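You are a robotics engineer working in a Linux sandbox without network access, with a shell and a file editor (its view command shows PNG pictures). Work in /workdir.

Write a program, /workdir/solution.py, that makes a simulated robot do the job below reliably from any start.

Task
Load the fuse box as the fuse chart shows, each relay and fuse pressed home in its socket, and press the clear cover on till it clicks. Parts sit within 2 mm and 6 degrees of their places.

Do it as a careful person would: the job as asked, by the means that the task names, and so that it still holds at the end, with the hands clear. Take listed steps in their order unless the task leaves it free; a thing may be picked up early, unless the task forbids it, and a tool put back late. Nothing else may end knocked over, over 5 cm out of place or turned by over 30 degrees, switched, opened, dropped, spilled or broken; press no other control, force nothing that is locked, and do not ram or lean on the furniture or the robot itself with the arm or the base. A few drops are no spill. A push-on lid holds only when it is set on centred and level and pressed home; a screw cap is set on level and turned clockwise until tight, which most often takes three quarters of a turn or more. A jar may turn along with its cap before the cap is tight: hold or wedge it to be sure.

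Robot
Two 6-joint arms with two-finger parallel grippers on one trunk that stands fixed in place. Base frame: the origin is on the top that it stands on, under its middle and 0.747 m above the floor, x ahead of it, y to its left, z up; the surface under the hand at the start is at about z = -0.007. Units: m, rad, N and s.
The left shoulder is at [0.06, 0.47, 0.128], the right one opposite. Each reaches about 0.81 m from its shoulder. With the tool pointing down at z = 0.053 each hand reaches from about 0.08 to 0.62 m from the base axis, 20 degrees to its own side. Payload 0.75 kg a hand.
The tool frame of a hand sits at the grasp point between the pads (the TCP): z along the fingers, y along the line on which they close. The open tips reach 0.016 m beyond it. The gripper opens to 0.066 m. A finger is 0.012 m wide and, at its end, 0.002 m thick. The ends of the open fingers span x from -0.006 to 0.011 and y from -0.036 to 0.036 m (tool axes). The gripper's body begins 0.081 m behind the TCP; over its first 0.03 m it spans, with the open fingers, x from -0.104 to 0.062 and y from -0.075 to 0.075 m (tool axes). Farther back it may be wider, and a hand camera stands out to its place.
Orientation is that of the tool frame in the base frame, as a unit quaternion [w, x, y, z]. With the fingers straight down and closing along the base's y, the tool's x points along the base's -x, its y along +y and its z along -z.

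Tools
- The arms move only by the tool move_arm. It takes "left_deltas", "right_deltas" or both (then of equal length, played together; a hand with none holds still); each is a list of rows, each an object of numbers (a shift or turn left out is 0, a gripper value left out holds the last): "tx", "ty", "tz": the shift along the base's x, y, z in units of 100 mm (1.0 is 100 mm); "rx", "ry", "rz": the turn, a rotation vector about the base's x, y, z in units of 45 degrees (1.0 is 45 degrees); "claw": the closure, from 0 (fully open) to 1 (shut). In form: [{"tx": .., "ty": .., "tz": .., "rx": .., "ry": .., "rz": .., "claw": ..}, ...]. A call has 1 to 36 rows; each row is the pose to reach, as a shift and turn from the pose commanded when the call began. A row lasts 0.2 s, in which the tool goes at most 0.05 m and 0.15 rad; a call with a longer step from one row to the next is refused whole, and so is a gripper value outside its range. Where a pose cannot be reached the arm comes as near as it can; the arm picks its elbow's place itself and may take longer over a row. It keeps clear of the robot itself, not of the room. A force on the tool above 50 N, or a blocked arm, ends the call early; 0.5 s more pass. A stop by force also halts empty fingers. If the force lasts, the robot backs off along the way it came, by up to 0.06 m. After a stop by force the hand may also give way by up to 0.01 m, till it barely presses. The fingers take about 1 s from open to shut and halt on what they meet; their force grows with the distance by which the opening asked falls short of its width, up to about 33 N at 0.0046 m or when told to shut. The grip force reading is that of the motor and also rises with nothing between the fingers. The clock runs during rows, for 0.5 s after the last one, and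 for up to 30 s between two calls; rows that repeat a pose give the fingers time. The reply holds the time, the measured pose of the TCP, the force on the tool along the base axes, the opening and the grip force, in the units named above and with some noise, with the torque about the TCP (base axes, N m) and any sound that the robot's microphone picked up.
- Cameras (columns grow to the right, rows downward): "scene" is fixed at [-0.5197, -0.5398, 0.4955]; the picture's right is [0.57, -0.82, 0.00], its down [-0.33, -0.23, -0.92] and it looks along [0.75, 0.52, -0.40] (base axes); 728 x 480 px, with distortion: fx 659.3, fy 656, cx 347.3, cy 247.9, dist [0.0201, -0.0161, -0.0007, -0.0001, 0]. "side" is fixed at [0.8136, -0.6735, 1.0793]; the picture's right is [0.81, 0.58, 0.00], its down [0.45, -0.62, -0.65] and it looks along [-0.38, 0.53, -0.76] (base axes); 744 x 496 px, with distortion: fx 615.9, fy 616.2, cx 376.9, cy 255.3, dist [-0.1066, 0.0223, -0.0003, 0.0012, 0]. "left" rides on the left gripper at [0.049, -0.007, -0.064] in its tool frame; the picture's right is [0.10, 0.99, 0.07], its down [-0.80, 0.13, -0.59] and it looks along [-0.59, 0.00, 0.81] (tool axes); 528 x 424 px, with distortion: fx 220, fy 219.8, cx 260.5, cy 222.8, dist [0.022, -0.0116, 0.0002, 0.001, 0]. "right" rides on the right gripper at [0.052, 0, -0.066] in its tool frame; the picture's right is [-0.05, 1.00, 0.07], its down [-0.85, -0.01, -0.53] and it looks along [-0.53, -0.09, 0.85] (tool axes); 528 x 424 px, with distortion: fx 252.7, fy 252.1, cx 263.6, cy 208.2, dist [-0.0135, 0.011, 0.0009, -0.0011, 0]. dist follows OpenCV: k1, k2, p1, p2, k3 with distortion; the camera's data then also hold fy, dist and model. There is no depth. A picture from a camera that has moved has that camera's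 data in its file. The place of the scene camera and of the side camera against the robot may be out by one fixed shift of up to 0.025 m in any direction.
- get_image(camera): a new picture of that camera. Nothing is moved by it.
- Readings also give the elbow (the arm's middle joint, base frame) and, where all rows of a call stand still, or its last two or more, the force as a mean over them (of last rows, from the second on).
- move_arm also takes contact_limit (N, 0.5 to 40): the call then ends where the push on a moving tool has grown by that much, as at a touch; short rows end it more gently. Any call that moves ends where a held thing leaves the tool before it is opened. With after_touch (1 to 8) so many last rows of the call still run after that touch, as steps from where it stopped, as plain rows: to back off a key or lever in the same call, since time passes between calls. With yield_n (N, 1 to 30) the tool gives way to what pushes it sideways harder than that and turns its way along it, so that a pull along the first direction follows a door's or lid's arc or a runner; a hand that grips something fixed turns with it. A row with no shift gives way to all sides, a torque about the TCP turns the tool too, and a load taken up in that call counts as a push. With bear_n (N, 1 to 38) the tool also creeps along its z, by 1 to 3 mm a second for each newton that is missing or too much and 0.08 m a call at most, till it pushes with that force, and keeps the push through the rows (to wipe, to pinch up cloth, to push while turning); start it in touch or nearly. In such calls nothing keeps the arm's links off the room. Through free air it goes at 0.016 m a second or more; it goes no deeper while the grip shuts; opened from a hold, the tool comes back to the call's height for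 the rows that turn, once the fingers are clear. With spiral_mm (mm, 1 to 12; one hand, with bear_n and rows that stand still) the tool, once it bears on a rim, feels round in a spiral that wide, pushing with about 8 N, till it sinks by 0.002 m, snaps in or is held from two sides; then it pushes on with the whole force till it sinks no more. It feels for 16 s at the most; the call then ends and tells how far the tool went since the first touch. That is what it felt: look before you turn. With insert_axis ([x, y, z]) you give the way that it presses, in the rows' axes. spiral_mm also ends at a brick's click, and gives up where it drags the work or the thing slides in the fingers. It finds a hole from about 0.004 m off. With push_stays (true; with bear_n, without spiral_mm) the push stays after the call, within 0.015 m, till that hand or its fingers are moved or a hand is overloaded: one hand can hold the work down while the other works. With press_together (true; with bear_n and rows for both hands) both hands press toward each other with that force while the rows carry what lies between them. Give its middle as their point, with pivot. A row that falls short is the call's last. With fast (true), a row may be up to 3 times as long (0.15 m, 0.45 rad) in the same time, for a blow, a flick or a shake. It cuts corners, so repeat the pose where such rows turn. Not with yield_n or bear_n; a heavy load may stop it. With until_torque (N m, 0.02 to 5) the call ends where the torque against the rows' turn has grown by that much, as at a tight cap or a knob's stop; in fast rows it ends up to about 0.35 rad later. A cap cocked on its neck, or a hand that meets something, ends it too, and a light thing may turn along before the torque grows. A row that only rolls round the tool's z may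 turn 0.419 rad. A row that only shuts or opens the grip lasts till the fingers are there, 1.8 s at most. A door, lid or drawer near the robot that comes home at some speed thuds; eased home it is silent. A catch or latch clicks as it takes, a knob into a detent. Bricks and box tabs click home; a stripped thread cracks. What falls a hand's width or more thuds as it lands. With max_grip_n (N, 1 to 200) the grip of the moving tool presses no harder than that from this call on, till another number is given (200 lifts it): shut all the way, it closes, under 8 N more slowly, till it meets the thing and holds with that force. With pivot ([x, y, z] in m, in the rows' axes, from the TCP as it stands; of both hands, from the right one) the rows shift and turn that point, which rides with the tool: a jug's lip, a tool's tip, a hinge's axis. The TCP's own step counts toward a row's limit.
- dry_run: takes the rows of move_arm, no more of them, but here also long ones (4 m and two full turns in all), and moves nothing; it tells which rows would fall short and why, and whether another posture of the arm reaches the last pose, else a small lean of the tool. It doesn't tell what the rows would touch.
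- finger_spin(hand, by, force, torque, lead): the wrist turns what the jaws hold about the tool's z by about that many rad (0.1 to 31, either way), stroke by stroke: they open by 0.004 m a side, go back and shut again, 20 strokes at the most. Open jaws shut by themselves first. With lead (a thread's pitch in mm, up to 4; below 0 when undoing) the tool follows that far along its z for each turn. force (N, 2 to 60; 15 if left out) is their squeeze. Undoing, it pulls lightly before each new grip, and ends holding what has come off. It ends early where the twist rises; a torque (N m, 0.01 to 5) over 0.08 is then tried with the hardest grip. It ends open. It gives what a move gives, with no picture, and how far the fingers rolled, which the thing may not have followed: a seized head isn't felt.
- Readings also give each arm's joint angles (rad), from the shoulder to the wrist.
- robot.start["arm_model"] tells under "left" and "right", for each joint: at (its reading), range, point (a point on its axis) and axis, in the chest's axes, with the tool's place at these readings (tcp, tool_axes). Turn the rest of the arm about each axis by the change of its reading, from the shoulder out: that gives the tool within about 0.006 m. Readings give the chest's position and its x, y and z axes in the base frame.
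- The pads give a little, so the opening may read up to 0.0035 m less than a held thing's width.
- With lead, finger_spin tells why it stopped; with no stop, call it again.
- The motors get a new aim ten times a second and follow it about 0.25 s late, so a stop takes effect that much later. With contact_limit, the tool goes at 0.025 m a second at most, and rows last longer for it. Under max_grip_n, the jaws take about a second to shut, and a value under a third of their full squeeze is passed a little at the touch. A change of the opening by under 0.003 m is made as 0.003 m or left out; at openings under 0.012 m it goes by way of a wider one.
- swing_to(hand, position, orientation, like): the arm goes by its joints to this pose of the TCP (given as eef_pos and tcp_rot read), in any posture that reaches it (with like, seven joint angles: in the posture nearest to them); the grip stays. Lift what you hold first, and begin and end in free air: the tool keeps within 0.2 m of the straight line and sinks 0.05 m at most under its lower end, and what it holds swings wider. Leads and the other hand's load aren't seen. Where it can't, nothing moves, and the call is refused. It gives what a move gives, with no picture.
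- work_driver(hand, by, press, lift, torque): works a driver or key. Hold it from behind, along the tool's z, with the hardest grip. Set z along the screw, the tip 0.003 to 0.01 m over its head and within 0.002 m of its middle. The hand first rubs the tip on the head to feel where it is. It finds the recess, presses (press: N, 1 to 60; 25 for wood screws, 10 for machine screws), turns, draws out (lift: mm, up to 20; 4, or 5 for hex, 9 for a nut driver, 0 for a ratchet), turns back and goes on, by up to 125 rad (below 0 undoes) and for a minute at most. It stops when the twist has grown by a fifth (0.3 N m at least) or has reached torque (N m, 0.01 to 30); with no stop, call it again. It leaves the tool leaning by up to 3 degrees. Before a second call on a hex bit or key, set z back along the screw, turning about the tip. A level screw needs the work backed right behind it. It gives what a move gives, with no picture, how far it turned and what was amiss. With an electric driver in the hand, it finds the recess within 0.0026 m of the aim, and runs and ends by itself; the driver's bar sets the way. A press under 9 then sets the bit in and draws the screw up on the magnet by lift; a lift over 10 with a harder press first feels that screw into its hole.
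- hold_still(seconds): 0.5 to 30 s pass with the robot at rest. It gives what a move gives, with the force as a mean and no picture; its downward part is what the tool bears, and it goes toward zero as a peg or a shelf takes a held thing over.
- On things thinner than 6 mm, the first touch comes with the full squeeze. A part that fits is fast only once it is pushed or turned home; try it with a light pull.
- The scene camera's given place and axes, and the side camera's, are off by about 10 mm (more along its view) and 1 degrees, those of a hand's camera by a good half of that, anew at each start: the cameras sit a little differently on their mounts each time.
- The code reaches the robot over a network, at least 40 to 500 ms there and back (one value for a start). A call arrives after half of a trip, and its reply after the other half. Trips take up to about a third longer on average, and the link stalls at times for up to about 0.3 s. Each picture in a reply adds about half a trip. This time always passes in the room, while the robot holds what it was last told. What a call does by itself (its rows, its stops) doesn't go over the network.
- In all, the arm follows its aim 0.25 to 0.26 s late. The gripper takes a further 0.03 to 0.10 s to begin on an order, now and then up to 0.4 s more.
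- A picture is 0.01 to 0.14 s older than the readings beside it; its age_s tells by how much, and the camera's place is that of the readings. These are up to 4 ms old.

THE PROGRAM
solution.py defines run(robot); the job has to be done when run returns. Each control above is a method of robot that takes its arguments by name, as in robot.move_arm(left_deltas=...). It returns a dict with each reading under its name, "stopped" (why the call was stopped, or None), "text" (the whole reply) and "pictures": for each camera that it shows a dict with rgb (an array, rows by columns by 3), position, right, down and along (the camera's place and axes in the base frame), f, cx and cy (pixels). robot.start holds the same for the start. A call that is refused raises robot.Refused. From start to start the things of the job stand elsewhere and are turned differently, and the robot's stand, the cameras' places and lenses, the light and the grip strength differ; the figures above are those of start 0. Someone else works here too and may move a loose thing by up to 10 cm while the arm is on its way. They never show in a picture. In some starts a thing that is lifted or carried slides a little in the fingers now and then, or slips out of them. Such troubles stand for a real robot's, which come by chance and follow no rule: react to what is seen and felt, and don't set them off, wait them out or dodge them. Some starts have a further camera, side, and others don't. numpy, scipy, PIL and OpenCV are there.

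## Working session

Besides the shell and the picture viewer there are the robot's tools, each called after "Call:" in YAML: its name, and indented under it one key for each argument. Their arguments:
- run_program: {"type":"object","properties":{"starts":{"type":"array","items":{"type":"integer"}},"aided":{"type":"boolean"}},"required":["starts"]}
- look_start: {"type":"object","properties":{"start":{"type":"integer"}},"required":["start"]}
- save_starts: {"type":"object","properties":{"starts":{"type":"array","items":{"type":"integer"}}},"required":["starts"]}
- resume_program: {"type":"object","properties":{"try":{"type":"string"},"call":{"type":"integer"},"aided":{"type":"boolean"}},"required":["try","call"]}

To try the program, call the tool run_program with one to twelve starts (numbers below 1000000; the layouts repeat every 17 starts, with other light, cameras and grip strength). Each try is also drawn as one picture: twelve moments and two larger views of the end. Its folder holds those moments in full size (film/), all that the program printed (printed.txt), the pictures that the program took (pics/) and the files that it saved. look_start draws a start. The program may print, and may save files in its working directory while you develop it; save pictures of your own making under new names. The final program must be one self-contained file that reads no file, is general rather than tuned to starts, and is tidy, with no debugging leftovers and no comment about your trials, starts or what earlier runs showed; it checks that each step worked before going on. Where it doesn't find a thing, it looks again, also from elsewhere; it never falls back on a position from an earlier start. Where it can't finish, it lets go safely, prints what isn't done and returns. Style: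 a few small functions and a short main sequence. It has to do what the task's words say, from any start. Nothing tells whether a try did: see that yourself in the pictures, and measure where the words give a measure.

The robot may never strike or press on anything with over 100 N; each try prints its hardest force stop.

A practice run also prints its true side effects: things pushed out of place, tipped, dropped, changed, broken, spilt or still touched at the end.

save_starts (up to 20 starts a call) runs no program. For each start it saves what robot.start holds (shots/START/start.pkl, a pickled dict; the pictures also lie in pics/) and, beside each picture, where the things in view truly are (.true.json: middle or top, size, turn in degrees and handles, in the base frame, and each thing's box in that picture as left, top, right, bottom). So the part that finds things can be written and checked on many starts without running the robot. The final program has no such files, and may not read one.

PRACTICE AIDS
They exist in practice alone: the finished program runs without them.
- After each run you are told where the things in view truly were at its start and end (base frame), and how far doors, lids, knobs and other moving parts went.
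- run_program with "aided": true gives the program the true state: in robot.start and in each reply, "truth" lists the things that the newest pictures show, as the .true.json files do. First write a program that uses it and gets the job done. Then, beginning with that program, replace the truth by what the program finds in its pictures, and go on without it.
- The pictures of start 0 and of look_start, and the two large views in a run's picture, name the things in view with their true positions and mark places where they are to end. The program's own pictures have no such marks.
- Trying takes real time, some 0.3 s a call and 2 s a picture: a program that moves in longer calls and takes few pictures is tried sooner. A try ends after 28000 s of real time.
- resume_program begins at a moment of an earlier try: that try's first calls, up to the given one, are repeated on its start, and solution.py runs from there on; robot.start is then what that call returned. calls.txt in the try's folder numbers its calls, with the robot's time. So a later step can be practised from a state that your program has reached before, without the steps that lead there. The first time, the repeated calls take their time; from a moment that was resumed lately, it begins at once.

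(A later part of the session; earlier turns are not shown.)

View /workdir/v/a8.png

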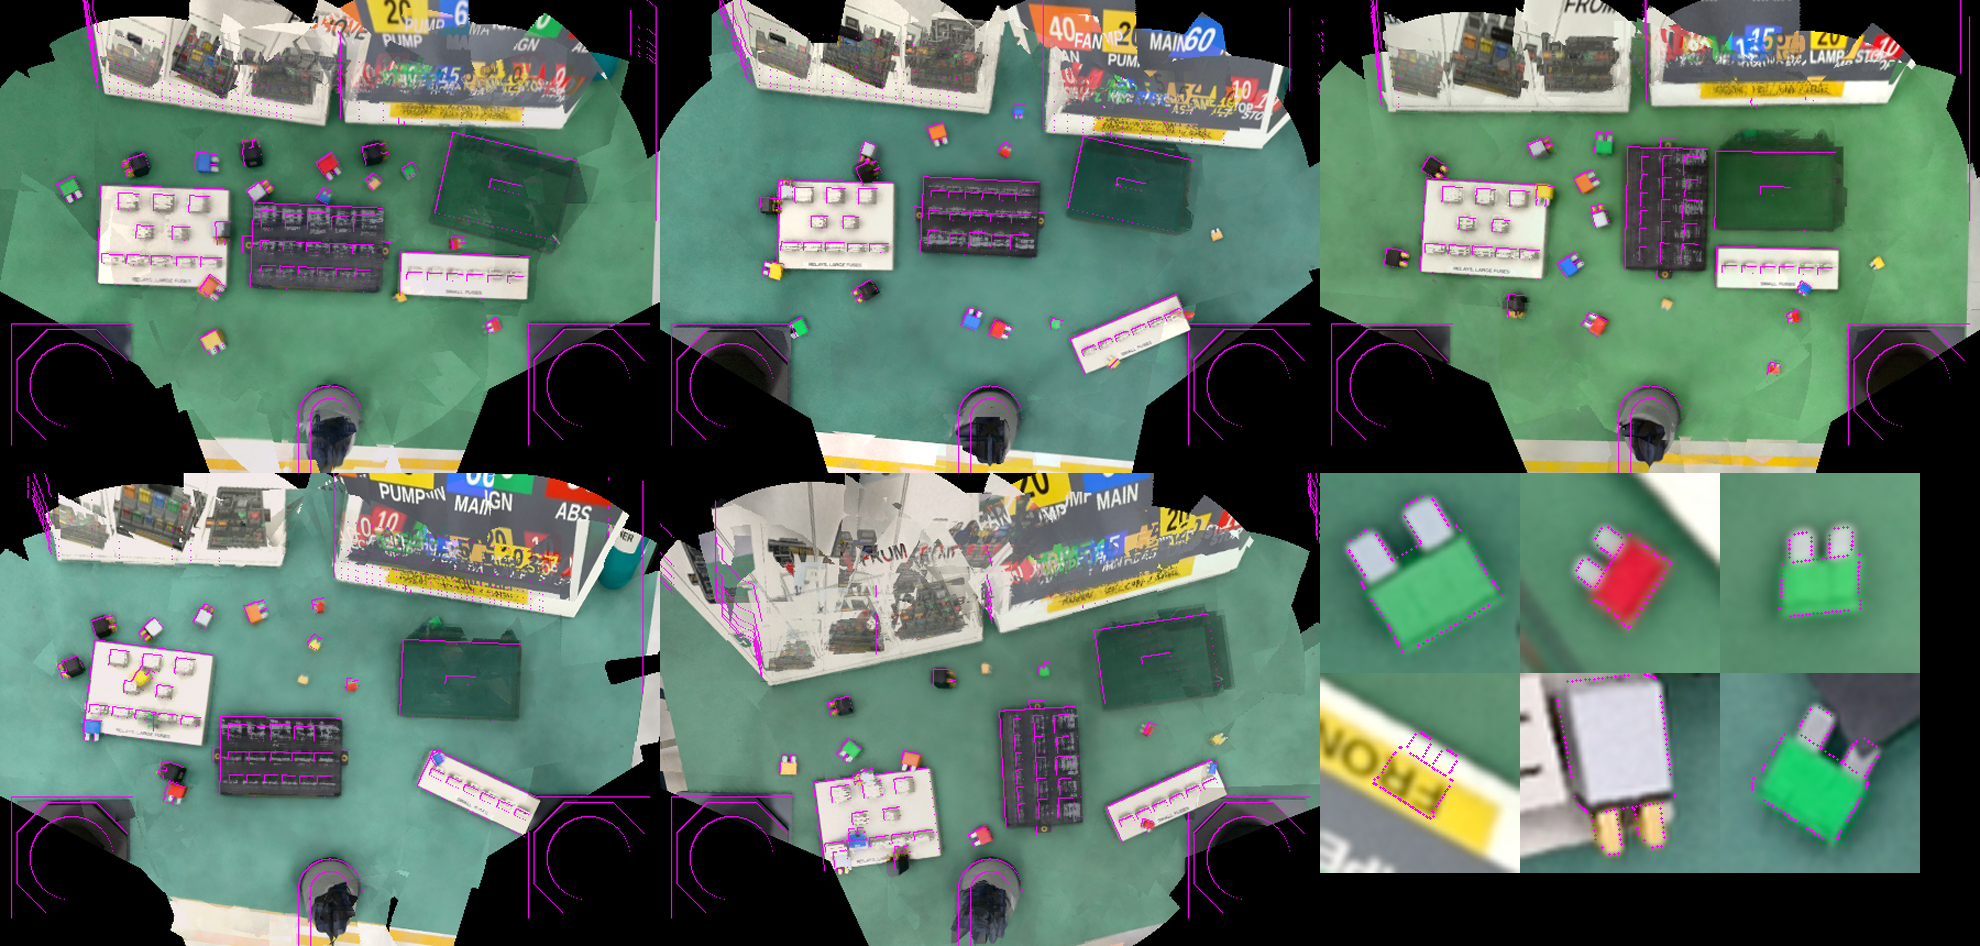

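```bash
cd /workdir && ls && wc src/*.py && cat build.sh
```

```text
__pycache__
ba0.pkl
ba1.pkl
ba7.pkl
boxba.py
build.sh
cal0.py
cal1.py
core.py
dev.py
fing0.py
kin.py
lib0.py
pics
prep.py
rec.py
runs
shots
solution.py
src
start0
t.py
v
vis0.py
  107   502  3407 src/a_geometry.py
  143   781  6720 src/b_arm.py
  158  1202  8735 src/c_box.py
   59   353  2551 src/d_room.py
  192  1444 10827 src/e_parts.py
  139  1000  7930 src/f_bench.py
  798  5282 40170 total
#!/bin/bash
cd /workdir; cat src/[a-y]_*.py > core.py
```

```bash
cd /workdir && cat src/a_geometry.py src/b_arm.py
```

```text
"""Loads the fuse box as its chart shows and presses the cover on.

Lengths are in metres and angles in radians; a pose is a 4 x 4 matrix in the base frame.
"""
from itertools import product

import cv2
import numpy as np
from numpy.linalg import inv, norm
from scipy import ndimage
from scipy.optimize import least_squares
from scipy.spatial.transform import Rotation

MM = 0.001
X, Y, Z = np.eye(3)


class Trouble(Exception):
    """A step did not work out."""


# ---------------------------------------------------------------- geometry

def pose(place=(0, 0, 0), turn=(0, 0, 0)):
    """The pose at a place, turned by a rotation vector."""
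    T = np.eye(4)
    T[:3, :3] = cv2.Rodrigues(np.array(turn, float))[0]
    T[:3, 3] = place
    return T


def spin(axis, angle):
    return pose(turn=axis * angle)


def turn_of(T):
    return Rotation.from_matrix(T[:3, :3]).as_rotvec()


def carry(T, points):
    return points @ T[:3, :3].T + T[:3, 3]


def nudged(T, step):
    """The pose shifted by step[:3] and turned in place by step[3:]."""
    return pose(T[:3, 3] + step[:3], step[3:6]) @ pose(-T[:3, 3]) @ T


def unit(v):
    return v / (norm(v, axis=-1, keepdims=True) + 1e-12)


def heading(v):
    return np.arctan2(v[1], v[0])


def lattice(low, high, step):
    """Points that fill a block, its faces included."""
    axes = [np.linspace(a, b, int(np.ceil(abs(b - a) / step)) + 1) for a, b in zip(low, high)]
    return np.array(list(product(*axes)))


# ---------------------------------------------------------------- the arm's build

UPPER_ARM, BEND = np.hypot(0.05955, 0.3), np.arctan2(0.05955, 0.3)
FOREARM, HAND = 0.3, 0.1998
JOINT_LOW = np.array([-3.05, -1.81, 0.42, -3.05, 0.2, -3.05])
JOINT_HIGH = np.array([3.05, 1.22, 3.1, 3.05, 2.19, 3.05])
DOWN = spin(Y, np.pi)
OPEN = 0.0661


def shoulder(side):
    return np.array([0.06, 0.47 * side, 0.1282])


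def links(side, q):
    """The frames of the six joints and of the tool; side is 1 on the left and -1 on the right."""
    steps = [pose(shoulder(side), Z * q[0]), spin(Y, q[1] + BEND),
             pose(Z * UPPER_ARM, Y * (q[2] - BEND - np.pi / 2)), pose(X * FOREARM, X * q[3]),
             spin(Y, q[4]), spin(X, q[5]), pose(X * HAND, Y * np.pi / 2)]
    for i in range(1, 7):
        steps[i] = steps[i - 1] @ steps[i]
    return steps


def joints_for(side, T):
    """The joint angles for a tool pose, or NaN where it is too far."""
    wrist = T[:3, 3] - HAND * T[:3, 2] - shoulder(side)
    d = norm(wrist)
    if not 0.05 < d < UPPER_ARM + FOREARM:
        return np.full(6, np.nan)
    lift = np.arccos(wrist[2] / d) - BEND - np.arccos((UPPER_ARM**2 + d**2 - FOREARM**2) / (2 * UPPER_ARM * d))
    elbow = BEND + np.arccos((d**2 - UPPER_ARM**2 - FOREARM**2) / (2 * UPPER_ARM * FOREARM))
    M = spin(Y, np.pi / 2 - lift - elbow) @ spin(Z, -heading(wrist)) @ T @ spin(Y, -np.pi / 2)
    return np.array([heading(wrist), lift, elbow, np.arctan2(M[1, 0], -M[2, 0]),
                     np.arccos(np.clip(M[0, 0], -1, 1)), np.arctan2(M[0, 1], M[0, 2])])


def jacobian(side, q, point=(0, 0, 0)):
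    """How a point of the tool shifts (three rows) and turns (three rows) with each joint."""
    frames = links(side, q)
    at = carry(frames[6], np.array(point))
    axes = [F[:3, k] for F, k in zip(frames, (2, 1, 1, 0, 1, 0))]
    return np.array([np.r_[np.cross(a, at - F[:3, 3]), a] for a, F in zip(axes, frames)]).T


# ---------------------------------------------------------------- moving an arm

SAG = np.array([0, 0.038, 0.033, 0.1, 0.03, 0])
DRAG = np.array([0.004, 0.012, 0.007, 0.004, 0.003, 0.006])


class Arm:
    """One arm: what it was told, what it reads, and how its readings and camera are off."""

    def __init__(self, robot, name):
        self.robot, self.name, self.reply = robot, name, robot.start
        self.side = 1 if name == "left" else -1
        self.told = self.read()
        self.stated_mount = inv(self.read_pose()) @ camera_pose(robot.start["pictures"][name])
        self.mount, self.offsets, self.shift = self.stated_mount, np.zeros(6), np.zeros(3)
        self.gain, self.table = np.ones(3), None

    def reading(self, what):
        return np.array(self.reply[f"{self.name}_{what}"])

    def read_pose(self):
        return pose(self.reading("eef_pos"), Rotation.from_quat(np.roll(self.reading("tcp_rot"), -1)).as_rotvec())

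    def read(self):
        return joints_for(self.side, self.read_pose())

    def place(self, q=None):
        """The true pose of the tool at these joint readings, or now."""
        return pose(self.shift) @ links(self.side, (self.read() if q is None else q) + self.offsets)[6]

    def solve(self, T):
        """The joint readings at which the tool truly has this pose, or None."""
        q = joints_for(self.side, pose(-self.shift) @ T) - self.offsets
        return q if np.all((JOINT_LOW + 0.03 < q) & (q < JOINT_HIGH - 0.03)) else None

    def sag(self, q):
        return SAG * jacobian(self.side, q, -0.1 * Z)[2]

    def play(self, path, width=None, **options):
        """Commands these joint angles, one row each."""
        for first in range(0, len(path), 36):
            start, rows = links(self.side, self.told)[6], []
            for q in path[first:first + 36]:
                T = links(self.side, q)[6]
                delta = np.r_[(T - start)[:3, 3] * 10, turn_of(T @ inv(start)) * 4 / np.pi]
                rows.append(dict(zip(("tx", "ty", "tz", "rx", "ry", "rz"), delta.tolist())))
                if width is not None:
                    rows[-1]["claw"] = float(np.clip(1 - width / OPEN, 0, 1))
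            self.reply, self.told = self.robot.move_arm(**{self.name + "_deltas": rows}, **options), q
            if self.reply["stopped"] or "out of reach" in self.reply["text"]:
                raise Trouble(f"the {self.name} arm was stopped: {self.reply['stopped'] or self.reply['text']}")

    def between(self, a, b, pace=1.0):
        """Rows from one set of joint angles to another."""
        for n in range(1, 400):
            path = np.linspace(a, b, n + 1)
            poses = [links(self.side, q)[6] for q in path]
            steps = [inv(S) @ T for S, T in zip(poses, poses[1:])]
            if max(max(norm(S[:3, 3]) / 0.048, norm(turn_of(S)) / 0.145, abs(b - a).max() / n / 0.2)
                   for S in steps) <= pace:
                return list(path[1:])

    def go(self, *poses, pace=1.0, width=None):
        """Moves through these poses, allowing for the joints' sag and friction."""
        path, last = [self.told], self.read()
        for T in poses:
            q = self.solve(T)
            if q is None:
                raise Trouble(f"the {self.name} arm does not reach there")
            path += self.between(path[-1], q + self.sag(q) + DRAG * np.tanh((q - last) / 0.003), pace)
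            last = q
        self.play(path[1:] + path[-1:], width)

    def grip(self, width, **options):
        self.play([self.told], width, **options)
        return self.reading("gripper_width")

    def look(self):
        return View(self, self.robot.get_image(camera=self.name)["pictures"][self.name])


# ---------------------------------------------------------------- pictures

def camera_pose(picture):
    axes = np.column_stack([picture["right"], picture["down"], picture["along"]])
    return pose(picture["position"], Rotation.from_matrix(axes).as_rotvec())


class View:
    """A hand camera's picture, freed of distortion, and the joint readings it was taken at."""

    def __init__(self, arm, picture):
        self.arm, self.width, self.labels = arm, arm.reading("gripper_width"), None
        self.q = joints_for(arm.side, camera_pose(picture) @ inv(arm.stated_mount))
        self.K = np.array([[picture["f"], 0, picture["cx"]], [0, picture.get("fy", picture["f"]), picture["cy"]], Z])
        self.size = picture["rgb"].shape[1::-1]
        maps = cv2.initUndistortRectifyMap(self.K, np.array(picture.get("dist", np.zeros(5))), None, self.K,
                                           self.size, cv2.CV_32F)
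        self.rgb = cv2.remap(picture["rgb"], *maps, cv2.INTER_LANCZOS4, borderMode=cv2.BORDER_REPLICATE)
        self.locate()

    def locate(self):
        self.T = self.arm.place(self.q) @ self.arm.mount
        return self

    def pixels(self, points, T=None):
        """Where points show in the picture; those behind the camera land far outside."""
        T = self.T if T is None else T
        p = (points - T[:3, 3]) @ T[:3, :3]
        return p[..., :2] / np.maximum(p[..., 2:], 1e-4) * self.K[[0, 1], [0, 1]] + self.K[:2, 2]

    def inside(self, uv, margin=2):
        return np.all((uv > margin) & (uv < np.array(self.size) - 1 - margin), -1)

    def rays(self, uv):
        return unit(np.insert(np.array(uv, float), 2, 1, -1) @ inv(self.K).T @ self.T[:3, :3].T)

    def on_level(self, uv, z):
        rays = self.rays(uv)
        return self.T[:3, 3] + rays * (z - self.T[2, 3]) / np.minimum(rays[..., 2:], -1e-3)


def sample(image, uv, how=cv2.INTER_LINEAR):
    """The picture's values at a table of pixel places."""
    return cv2.remap(image, np.clip(uv, -99, 9999).astype(np.float32), None, how)


def edges_near(view, image, points, along, outward, reach):
    """For points on a thing's edges: where the picture falls off outward, the edge normals, and the contrast."""
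    uv = view.pixels(points)
    normal = unit((view.pixels(points + along * 1e-4) - uv)[:, ::-1] * [1, -1])
    normal *= np.sign(((view.pixels(points + outward * 1e-4) - uv) * normal).sum(1))[:, None]
    steps = np.arange(-reach - 1, reach + 1.01, 0.5)
    profile = sample(image, uv[:, None] + steps[:, None] * normal[:, None], cv2.INTER_CUBIC)
    fall = profile[:, :-2] - profile[:, 2:]
    if fall.ndim == 3:
        fall = norm(fall, axis=2)
    k = (fall[:, 1:-1] * np.exp(-0.5 * (steps[2:-2] / reach)**2)).argmax(1) + 1
    a, b, c = (fall[np.arange(len(k)), k + i] for i in (-1, 0, 1))
    found = steps[k + 1] + np.clip(0.25 * (a - c) / np.minimum(a - 2 * b + c, -1e-6), -1, 1)
    return uv + found[:, None] * normal, normal, b * ((b >= a) & (b >= c) & view.inside(uv, reach + 2))
```

```bash
cd /workdir && cat src/c_box.py src/d_room.py
```

```text
# ---------------------------------------------------------------- the box (millimetres, at its nominal size)

# The fuse chart, seen from the yellow label, from left to right and from the back row to the front.
CHART = [[("power", "black"), ("micro", "grey"), ("power", "black"), ("micro", "grey"), ("power", "black")],
         [("large", colour) for colour in ("orange", "yellow", "blue", "green", "red")],
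         [("small", colour) for colour in ("red", "green", "blue", "tan", "yellow", "red")]]
ROWS = [(39, 43.9, 43.5), (39, 0, 43.5), (32, -40, 38)]  # pitch, y and height of each row's sockets
SOCKET_TOP = {"power": (32.35, 26.15), "micro": (27.4, 19.7), "large": (33.4, 13.3), "small": (23.3, 9.5)}
BODY = {"power": (28, 22, 26), "micro": (23, 15.5, 26), "large": (29.2, 8.9, 21.5), "small": (19.1, 5.1, 12.5)}
BLADE = {"power": (6.3, 0.8, 12), "micro": (4.8, 0.8, 11), "large": (8, 0.8, 12.7), "small": (5.2, 0.65, 6.5)}
BLADE_PLACES = {"power": list(product((-8, 8), (-5.5, 5.5))), "micro": list(product((-6, 6), (-4, 4))),
                "large": [(-8.2, 0), (8.2, 0)], "small": [(-4.65, 0), (4.65, 0)]}
SOCKETS = [(kind, colour, np.array([(i - (len(row) - 1) / 2) * pitch, y, z]))
           for row, (pitch, y, z) in zip(CHART, ROWS) for i, (kind, colour) in enumerate(row)]


def box_patches(sockets):
    """Middle, size and brightness of each socket's top and slots."""
    for kind, _, middle in sockets:
        yield middle, np.array([*SOCKET_TOP[kind], 0]), 1
        for x, y in BLADE_PLACES[kind]:
            yield middle + (x, y, 0), np.array([BLADE[kind][0] + 1.6, 1.8, 0]), -1


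def box_edges(sockets=SOCKETS):
    """Points on the patches' edges, with the way along the edge and the way to its dark side."""
    found = []
    for (middle, size, bright), s in product(box_patches(sockets), (-1, 1)):
        for t in np.linspace(-0.38, 0.38, 7) if bright > 0 else (-0.2, 0, 0.2):
            found.append(((middle + size * (t, s / 2, 0)) * MM, X, Y * s * bright))
        for t in np.linspace(-0.25, 0.25, 4) if bright > 0 else (0,):
            found.append(((middle + size * (s / 2, t, 0)) * MM, Y, X * s * bright))
    return np.transpose(found, (1, 0, 2))


def plan_view(view, image, T, half, step):
    """The picture as laid onto the xy plane of a pose."""
    x, y = np.meshgrid(np.arange(-half[0], half[0]), np.arange(-half[1], half[1]))
    return sample(image, view.pixels(carry(T, np.dstack([x, y, 0 * x]) * step)))


def detail(image):
    return np.float32(image) - cv2.GaussianBlur(np.float32(image), (0, 0), 5)


def match_box(view, guess, half, turns):
    """Looks for the pattern of sockets around a guess; gives the match and where the sockets seem to be."""
    level = guess @ pose(Z * 0.042)
    grey = plan_view(view, cv2.GaussianBlur(view.rgb.min(2), (0, 0), 0.7), level, half, 2 * MM)
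    grey, best = detail(np.sqrt(grey + np.indices(grey.shape)[0] % 2)), (-1, None)
    for turn, size in product(turns, np.arange(0.8, 1.22, 0.04)):
        S = spin(Z, turn)[:3, :3] * [size, size, 0]
        pattern = np.zeros((60, 100), np.uint8)
        for middle, extent, bright in box_patches(SOCKETS):
            if bright > 0:
                corners = (middle + extent * [[-.5, -.5, 0], [.5, -.5, 0], [.5, .5, 0], [-.5, .5, 0]]) @ S.T
                cv2.fillConvexPoly(pattern, np.int32((corners[:, :2] / 2 + (50, 30)) * 16), 255, cv2.LINE_8, 4)
        _, match, _, at = cv2.minMaxLoc(cv2.matchTemplate(grey, detail(pattern), cv2.TM_CCOEFF_NORMED))
        if match > best[0]:
            shift = np.r_[np.add(at, (50, 30)) - half, 0] * 2
            best = match, carry(level, (np.array([s[2] for s in SOCKETS]) @ S.T + shift) * MM)
    return best


def fit_box(view, T, scale=1.0, reaches=(6, 4, 3, 2, 2)):
    """Lays the box's edges onto the picture; gives its pose and the edge points that fit."""
    points, along, outward = box_edges()
    grey = view.rgb.mean(2, dtype=np.float32)
    for reach in reaches:
        R = T[:3, :3].T
        uv, normal, contrast = edges_near(view, grey, carry(T, points * scale), along @ R, outward @ R, reach)
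        seen = contrast > 6
        if seen.sum() < 30:
            return T, points[:0]

        def misses(step):
            return ((view.pixels(carry(nudged(T, step), points[seen] * scale)) - uv[seen]) * normal[seen]).sum(1)
        fit = least_squares(misses, np.zeros(6), loss="cauchy", f_scale=reach / 5, x_scale=[MM] * 3 + [0.01] * 3,
                            max_nfev=15)
        T = nudged(T, fit.x)
    return T, points[seen][abs(fit.fun) < 0.6]


def sight_box(view, guess, half=(80, 60), turns=np.radians([-8, -4, 0, 4, 8])):
    """Finds the box in one picture, taking it to be of nominal size."""
    middles = np.array([s[2] for s in SOCKETS]) * MM
    uv = view.pixels(match_box(view, guess, half, turns)[1])
    step = least_squares(lambda s: np.r_[np.ravel(view.pixels(carry(nudged(guess, s), middles)) - uv), s[3:5] * 300],
                         np.zeros(6), loss="soft_l1").x
    return fit_box(view, nudged(guess, step))


def search_box(view):
    """Finds the box anywhere in front of the robot, turned any way."""
    guesses = [pose((0.3, 0, 0), Z * a) for a in np.radians(np.arange(0, 360, 5))]
    matches = sorted(((*match_box(view, G, (130, 130), [0]), G) for G in guesses), key=lambda m: -m[0])
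    fits = [sight_box(view, pose(middles.mean(0) * (1, 1, 0), turn_of(G))) for _, middles, G in matches[:6]]
    return max(fits, key=lambda fit: len(fit[1]))


def calibrate(arms, views, guess):
    """Finds the joint offsets, arm places and camera mounts that make all pictures of the box agree.

    Gives the box's pose and its size against the nominal one.
    """
    sightings = [(view, *sight_box(view, guess)) for view in views]
    marks = [(view, points[::12], view.pixels(carry(T, points[::12]))) for view, T, points in sightings if len(points) > 330]
    spread = np.r_[1, 1, 1, 1, 0.05, np.tile([0.04] * 5 + [0.003] * 3 + [0.006] * 3 + [0.03] * 3, 2)]

    def misses(x):
        for arm, e in zip(arms, x[5:].reshape(2, -1)):
            arm.offsets, arm.shift, arm.mount = np.r_[e[:5], 0], e[5:8], nudged(arm.stated_mount, e[8:])
        box = nudged(guess, np.r_[x[:3], 0, 0, x[3]])
        return [np.ravel(view.locate().pixels(carry(box, points * (1 + x[4]))) - uv) for view, points, uv in marks]

    x = np.zeros(len(spread))
    for limit in (2, 0.7, 0.7):
        if min(sum(view.arm is arm for view, _, _ in marks) for arm in arms) < 6:
            raise Trouble("the box was not seen well enough")
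        x = least_squares(lambda x: np.concatenate(misses(x) + [x / spread / 2]), x,
                          x_scale=np.minimum(spread, 0.03), loss="soft_l1", f_scale=limit).x
        marks = [mark for mark, miss in zip(marks, misses(x)) if np.sqrt(np.mean(miss**2)) < limit]
    print('calibration rms', np.concatenate(misses(x)).std().round(2), len(marks))  # DEV
    return nudged(guess, np.r_[x[:3], 0, 0, x[3]]), 1 + x[4]


def finger_point(side, width, up, across, out):
    """A point of a finger: up from its tip, and from 0 to 1 across its pad and out from it."""
    x = -1.5 * MM - 0.18 * up + across * (10 * MM + 0.45 * up)
    return np.array([x, side * (width / 2 + out * (MM + 0.3 * up)), 15.0 * MM - up])


def calibrate_roll(arm, views):
    """Finds the last joint's offset from where the open fingers show in the pictures."""
    view = views[0].locate()
    dark = -np.sqrt(np.percentile([v.rgb.mean(2, dtype=np.float32) for v in views], 85, axis=0)).astype(np.float32)
    places = [(side, OPEN, up, k, k) for side in (-1, 1) for k in (0, 1) for up in np.arange(2, 26) * MM]
    points = np.array([finger_point(*p) for p in places])
    along = unit(np.array([finger_point(s, w, 0, a, o) for s, w, _, a, o in places]) - points)
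    outward = unit(points - np.array([finger_point(s, w, up, 0.5, 0.5) for s, w, up, _, _ in places]))
    tool = arm.place(view.q)

    def contrast(roll):
        inner, outer = sample(dark, view.pixels(carry(tool @ spin(Z, roll), points + outward * [[[-MM]], [[MM]]])))
        return np.mean(inner - outer)

    T = tool @ spin(Z, max(np.arange(-0.25, 0.25, 0.01), key=contrast))
    uv, normal, _ = edges_near(view, dark, carry(T, points), along @ T[:3, :3].T, outward @ T[:3, :3].T, 4)
    x = least_squares(lambda x: np.r_[((view.pixels(carry(T @ pose(x[:3] * MM, Z * x[3]), points)) - uv) * normal).sum(1),
                                      x[:3]], np.zeros(4), loss="soft_l1").x
    roll = turn_of(inv(tool) @ T)[2] + x[3]
    print('roll', x[:3].round(1), np.degrees(roll).round(1))  # DEV
    arm.offsets[5] += roll
    arm.mount = spin(Z, -roll) @ arm.mount
    for view in views:
        view.locate()


# ---------------------------------------------------------------- keeping clear

CELL, CORNER, CELLS = 2 * MM, np.array([-0.2, -0.7]), (550, 700)
GRID = CORNER + np.moveaxis(np.indices(CELLS), 0, 2) * CELL
HAND_POINTS = np.vstack([lattice(*block, 14) for block in (
    ((-25, -75, -100), (25, 75, -75)), ((42, -16, -92), (62, 16, -72)),
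    ((-108, -22, -130), (-25, 22, -100)), ((-35, -35, -235), (35, 35, -100)))]) * MM


def cell_of(points):
    index = np.clip(np.rint((points[..., :2] - CORNER) / CELL).astype(int), 0, np.subtract(CELLS, 1))
    return index[..., 0], index[..., 1]


def finger_points(width):
    places = product((-1, 1), [width], np.array([0, 3, 6, 10, 15, 22, 30, 42, 56, 72]) * MM, np.linspace(0, 1, 5), (0, 1))
    return np.array([finger_point(*p) for p in places])


def viewpoint(arm, target, offset, yaw):
    """The tool pose that puts the camera at an offset from a target, with the target clear of the fingers."""
    axis = np.cross(Z, offset)
    T = pose(target + offset, unit(axis) * np.arctan2(norm(axis), offset[2])) @ spin(Z, yaw) @ DOWN @ spin(Y, 0.19)
    return T @ pose(-arm.mount[:3, 3])


def slant(bearing, lean):
    """The unit vector that leans from straight up toward a bearing."""
    return np.array([np.cos(bearing) * np.sin(lean), np.sin(bearing) * np.sin(lean), np.cos(lean)])


SLANTS = [Z] + [slant(*np.radians(a)) for a in product(range(0, 360, 20), (10, 20, 30, 40, 50))]


def unseen_heights():
    """What has to be reckoned with before the table has been looked over."""
    radius = norm(GRID, axis=2)
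    return 0.1 + np.clip((radius - 0.56) * 1.8, 0, 0.22) + 0.4 * (radius < 0.05)


def clearance(arm, T, heights, points):
    """How far the lowest of the hand's points would be above the heights; negative if out of reach."""
    if arm.solve(T) is None:
        return -1
    points = carry(T, points)
    return (points[:, 2] - heights[cell_of(points)]).min()


def find_viewpoint(arm, heights, target, distance, way=Z, roll=0):
    """A pose to see a target from, as nearly from the wished way and with the wished wrist roll as can be."""
    points = np.vstack([HAND_POINTS, finger_points(OPEN)])
    options = sorted(product(SLANTS, (0, -0.6, 0.6, -1.2, 1.2)), key=lambda o: norm(o[0] - way) + 0.3 * abs(o[1]))
    for offset, more in options:
        T = viewpoint(arm, target, offset * distance, heading(target - shoulder(arm.side)) + roll + more)
        if clearance(arm, T, heights, points) > 0.025:
            return T
    raise Trouble("no free place to look from")
```

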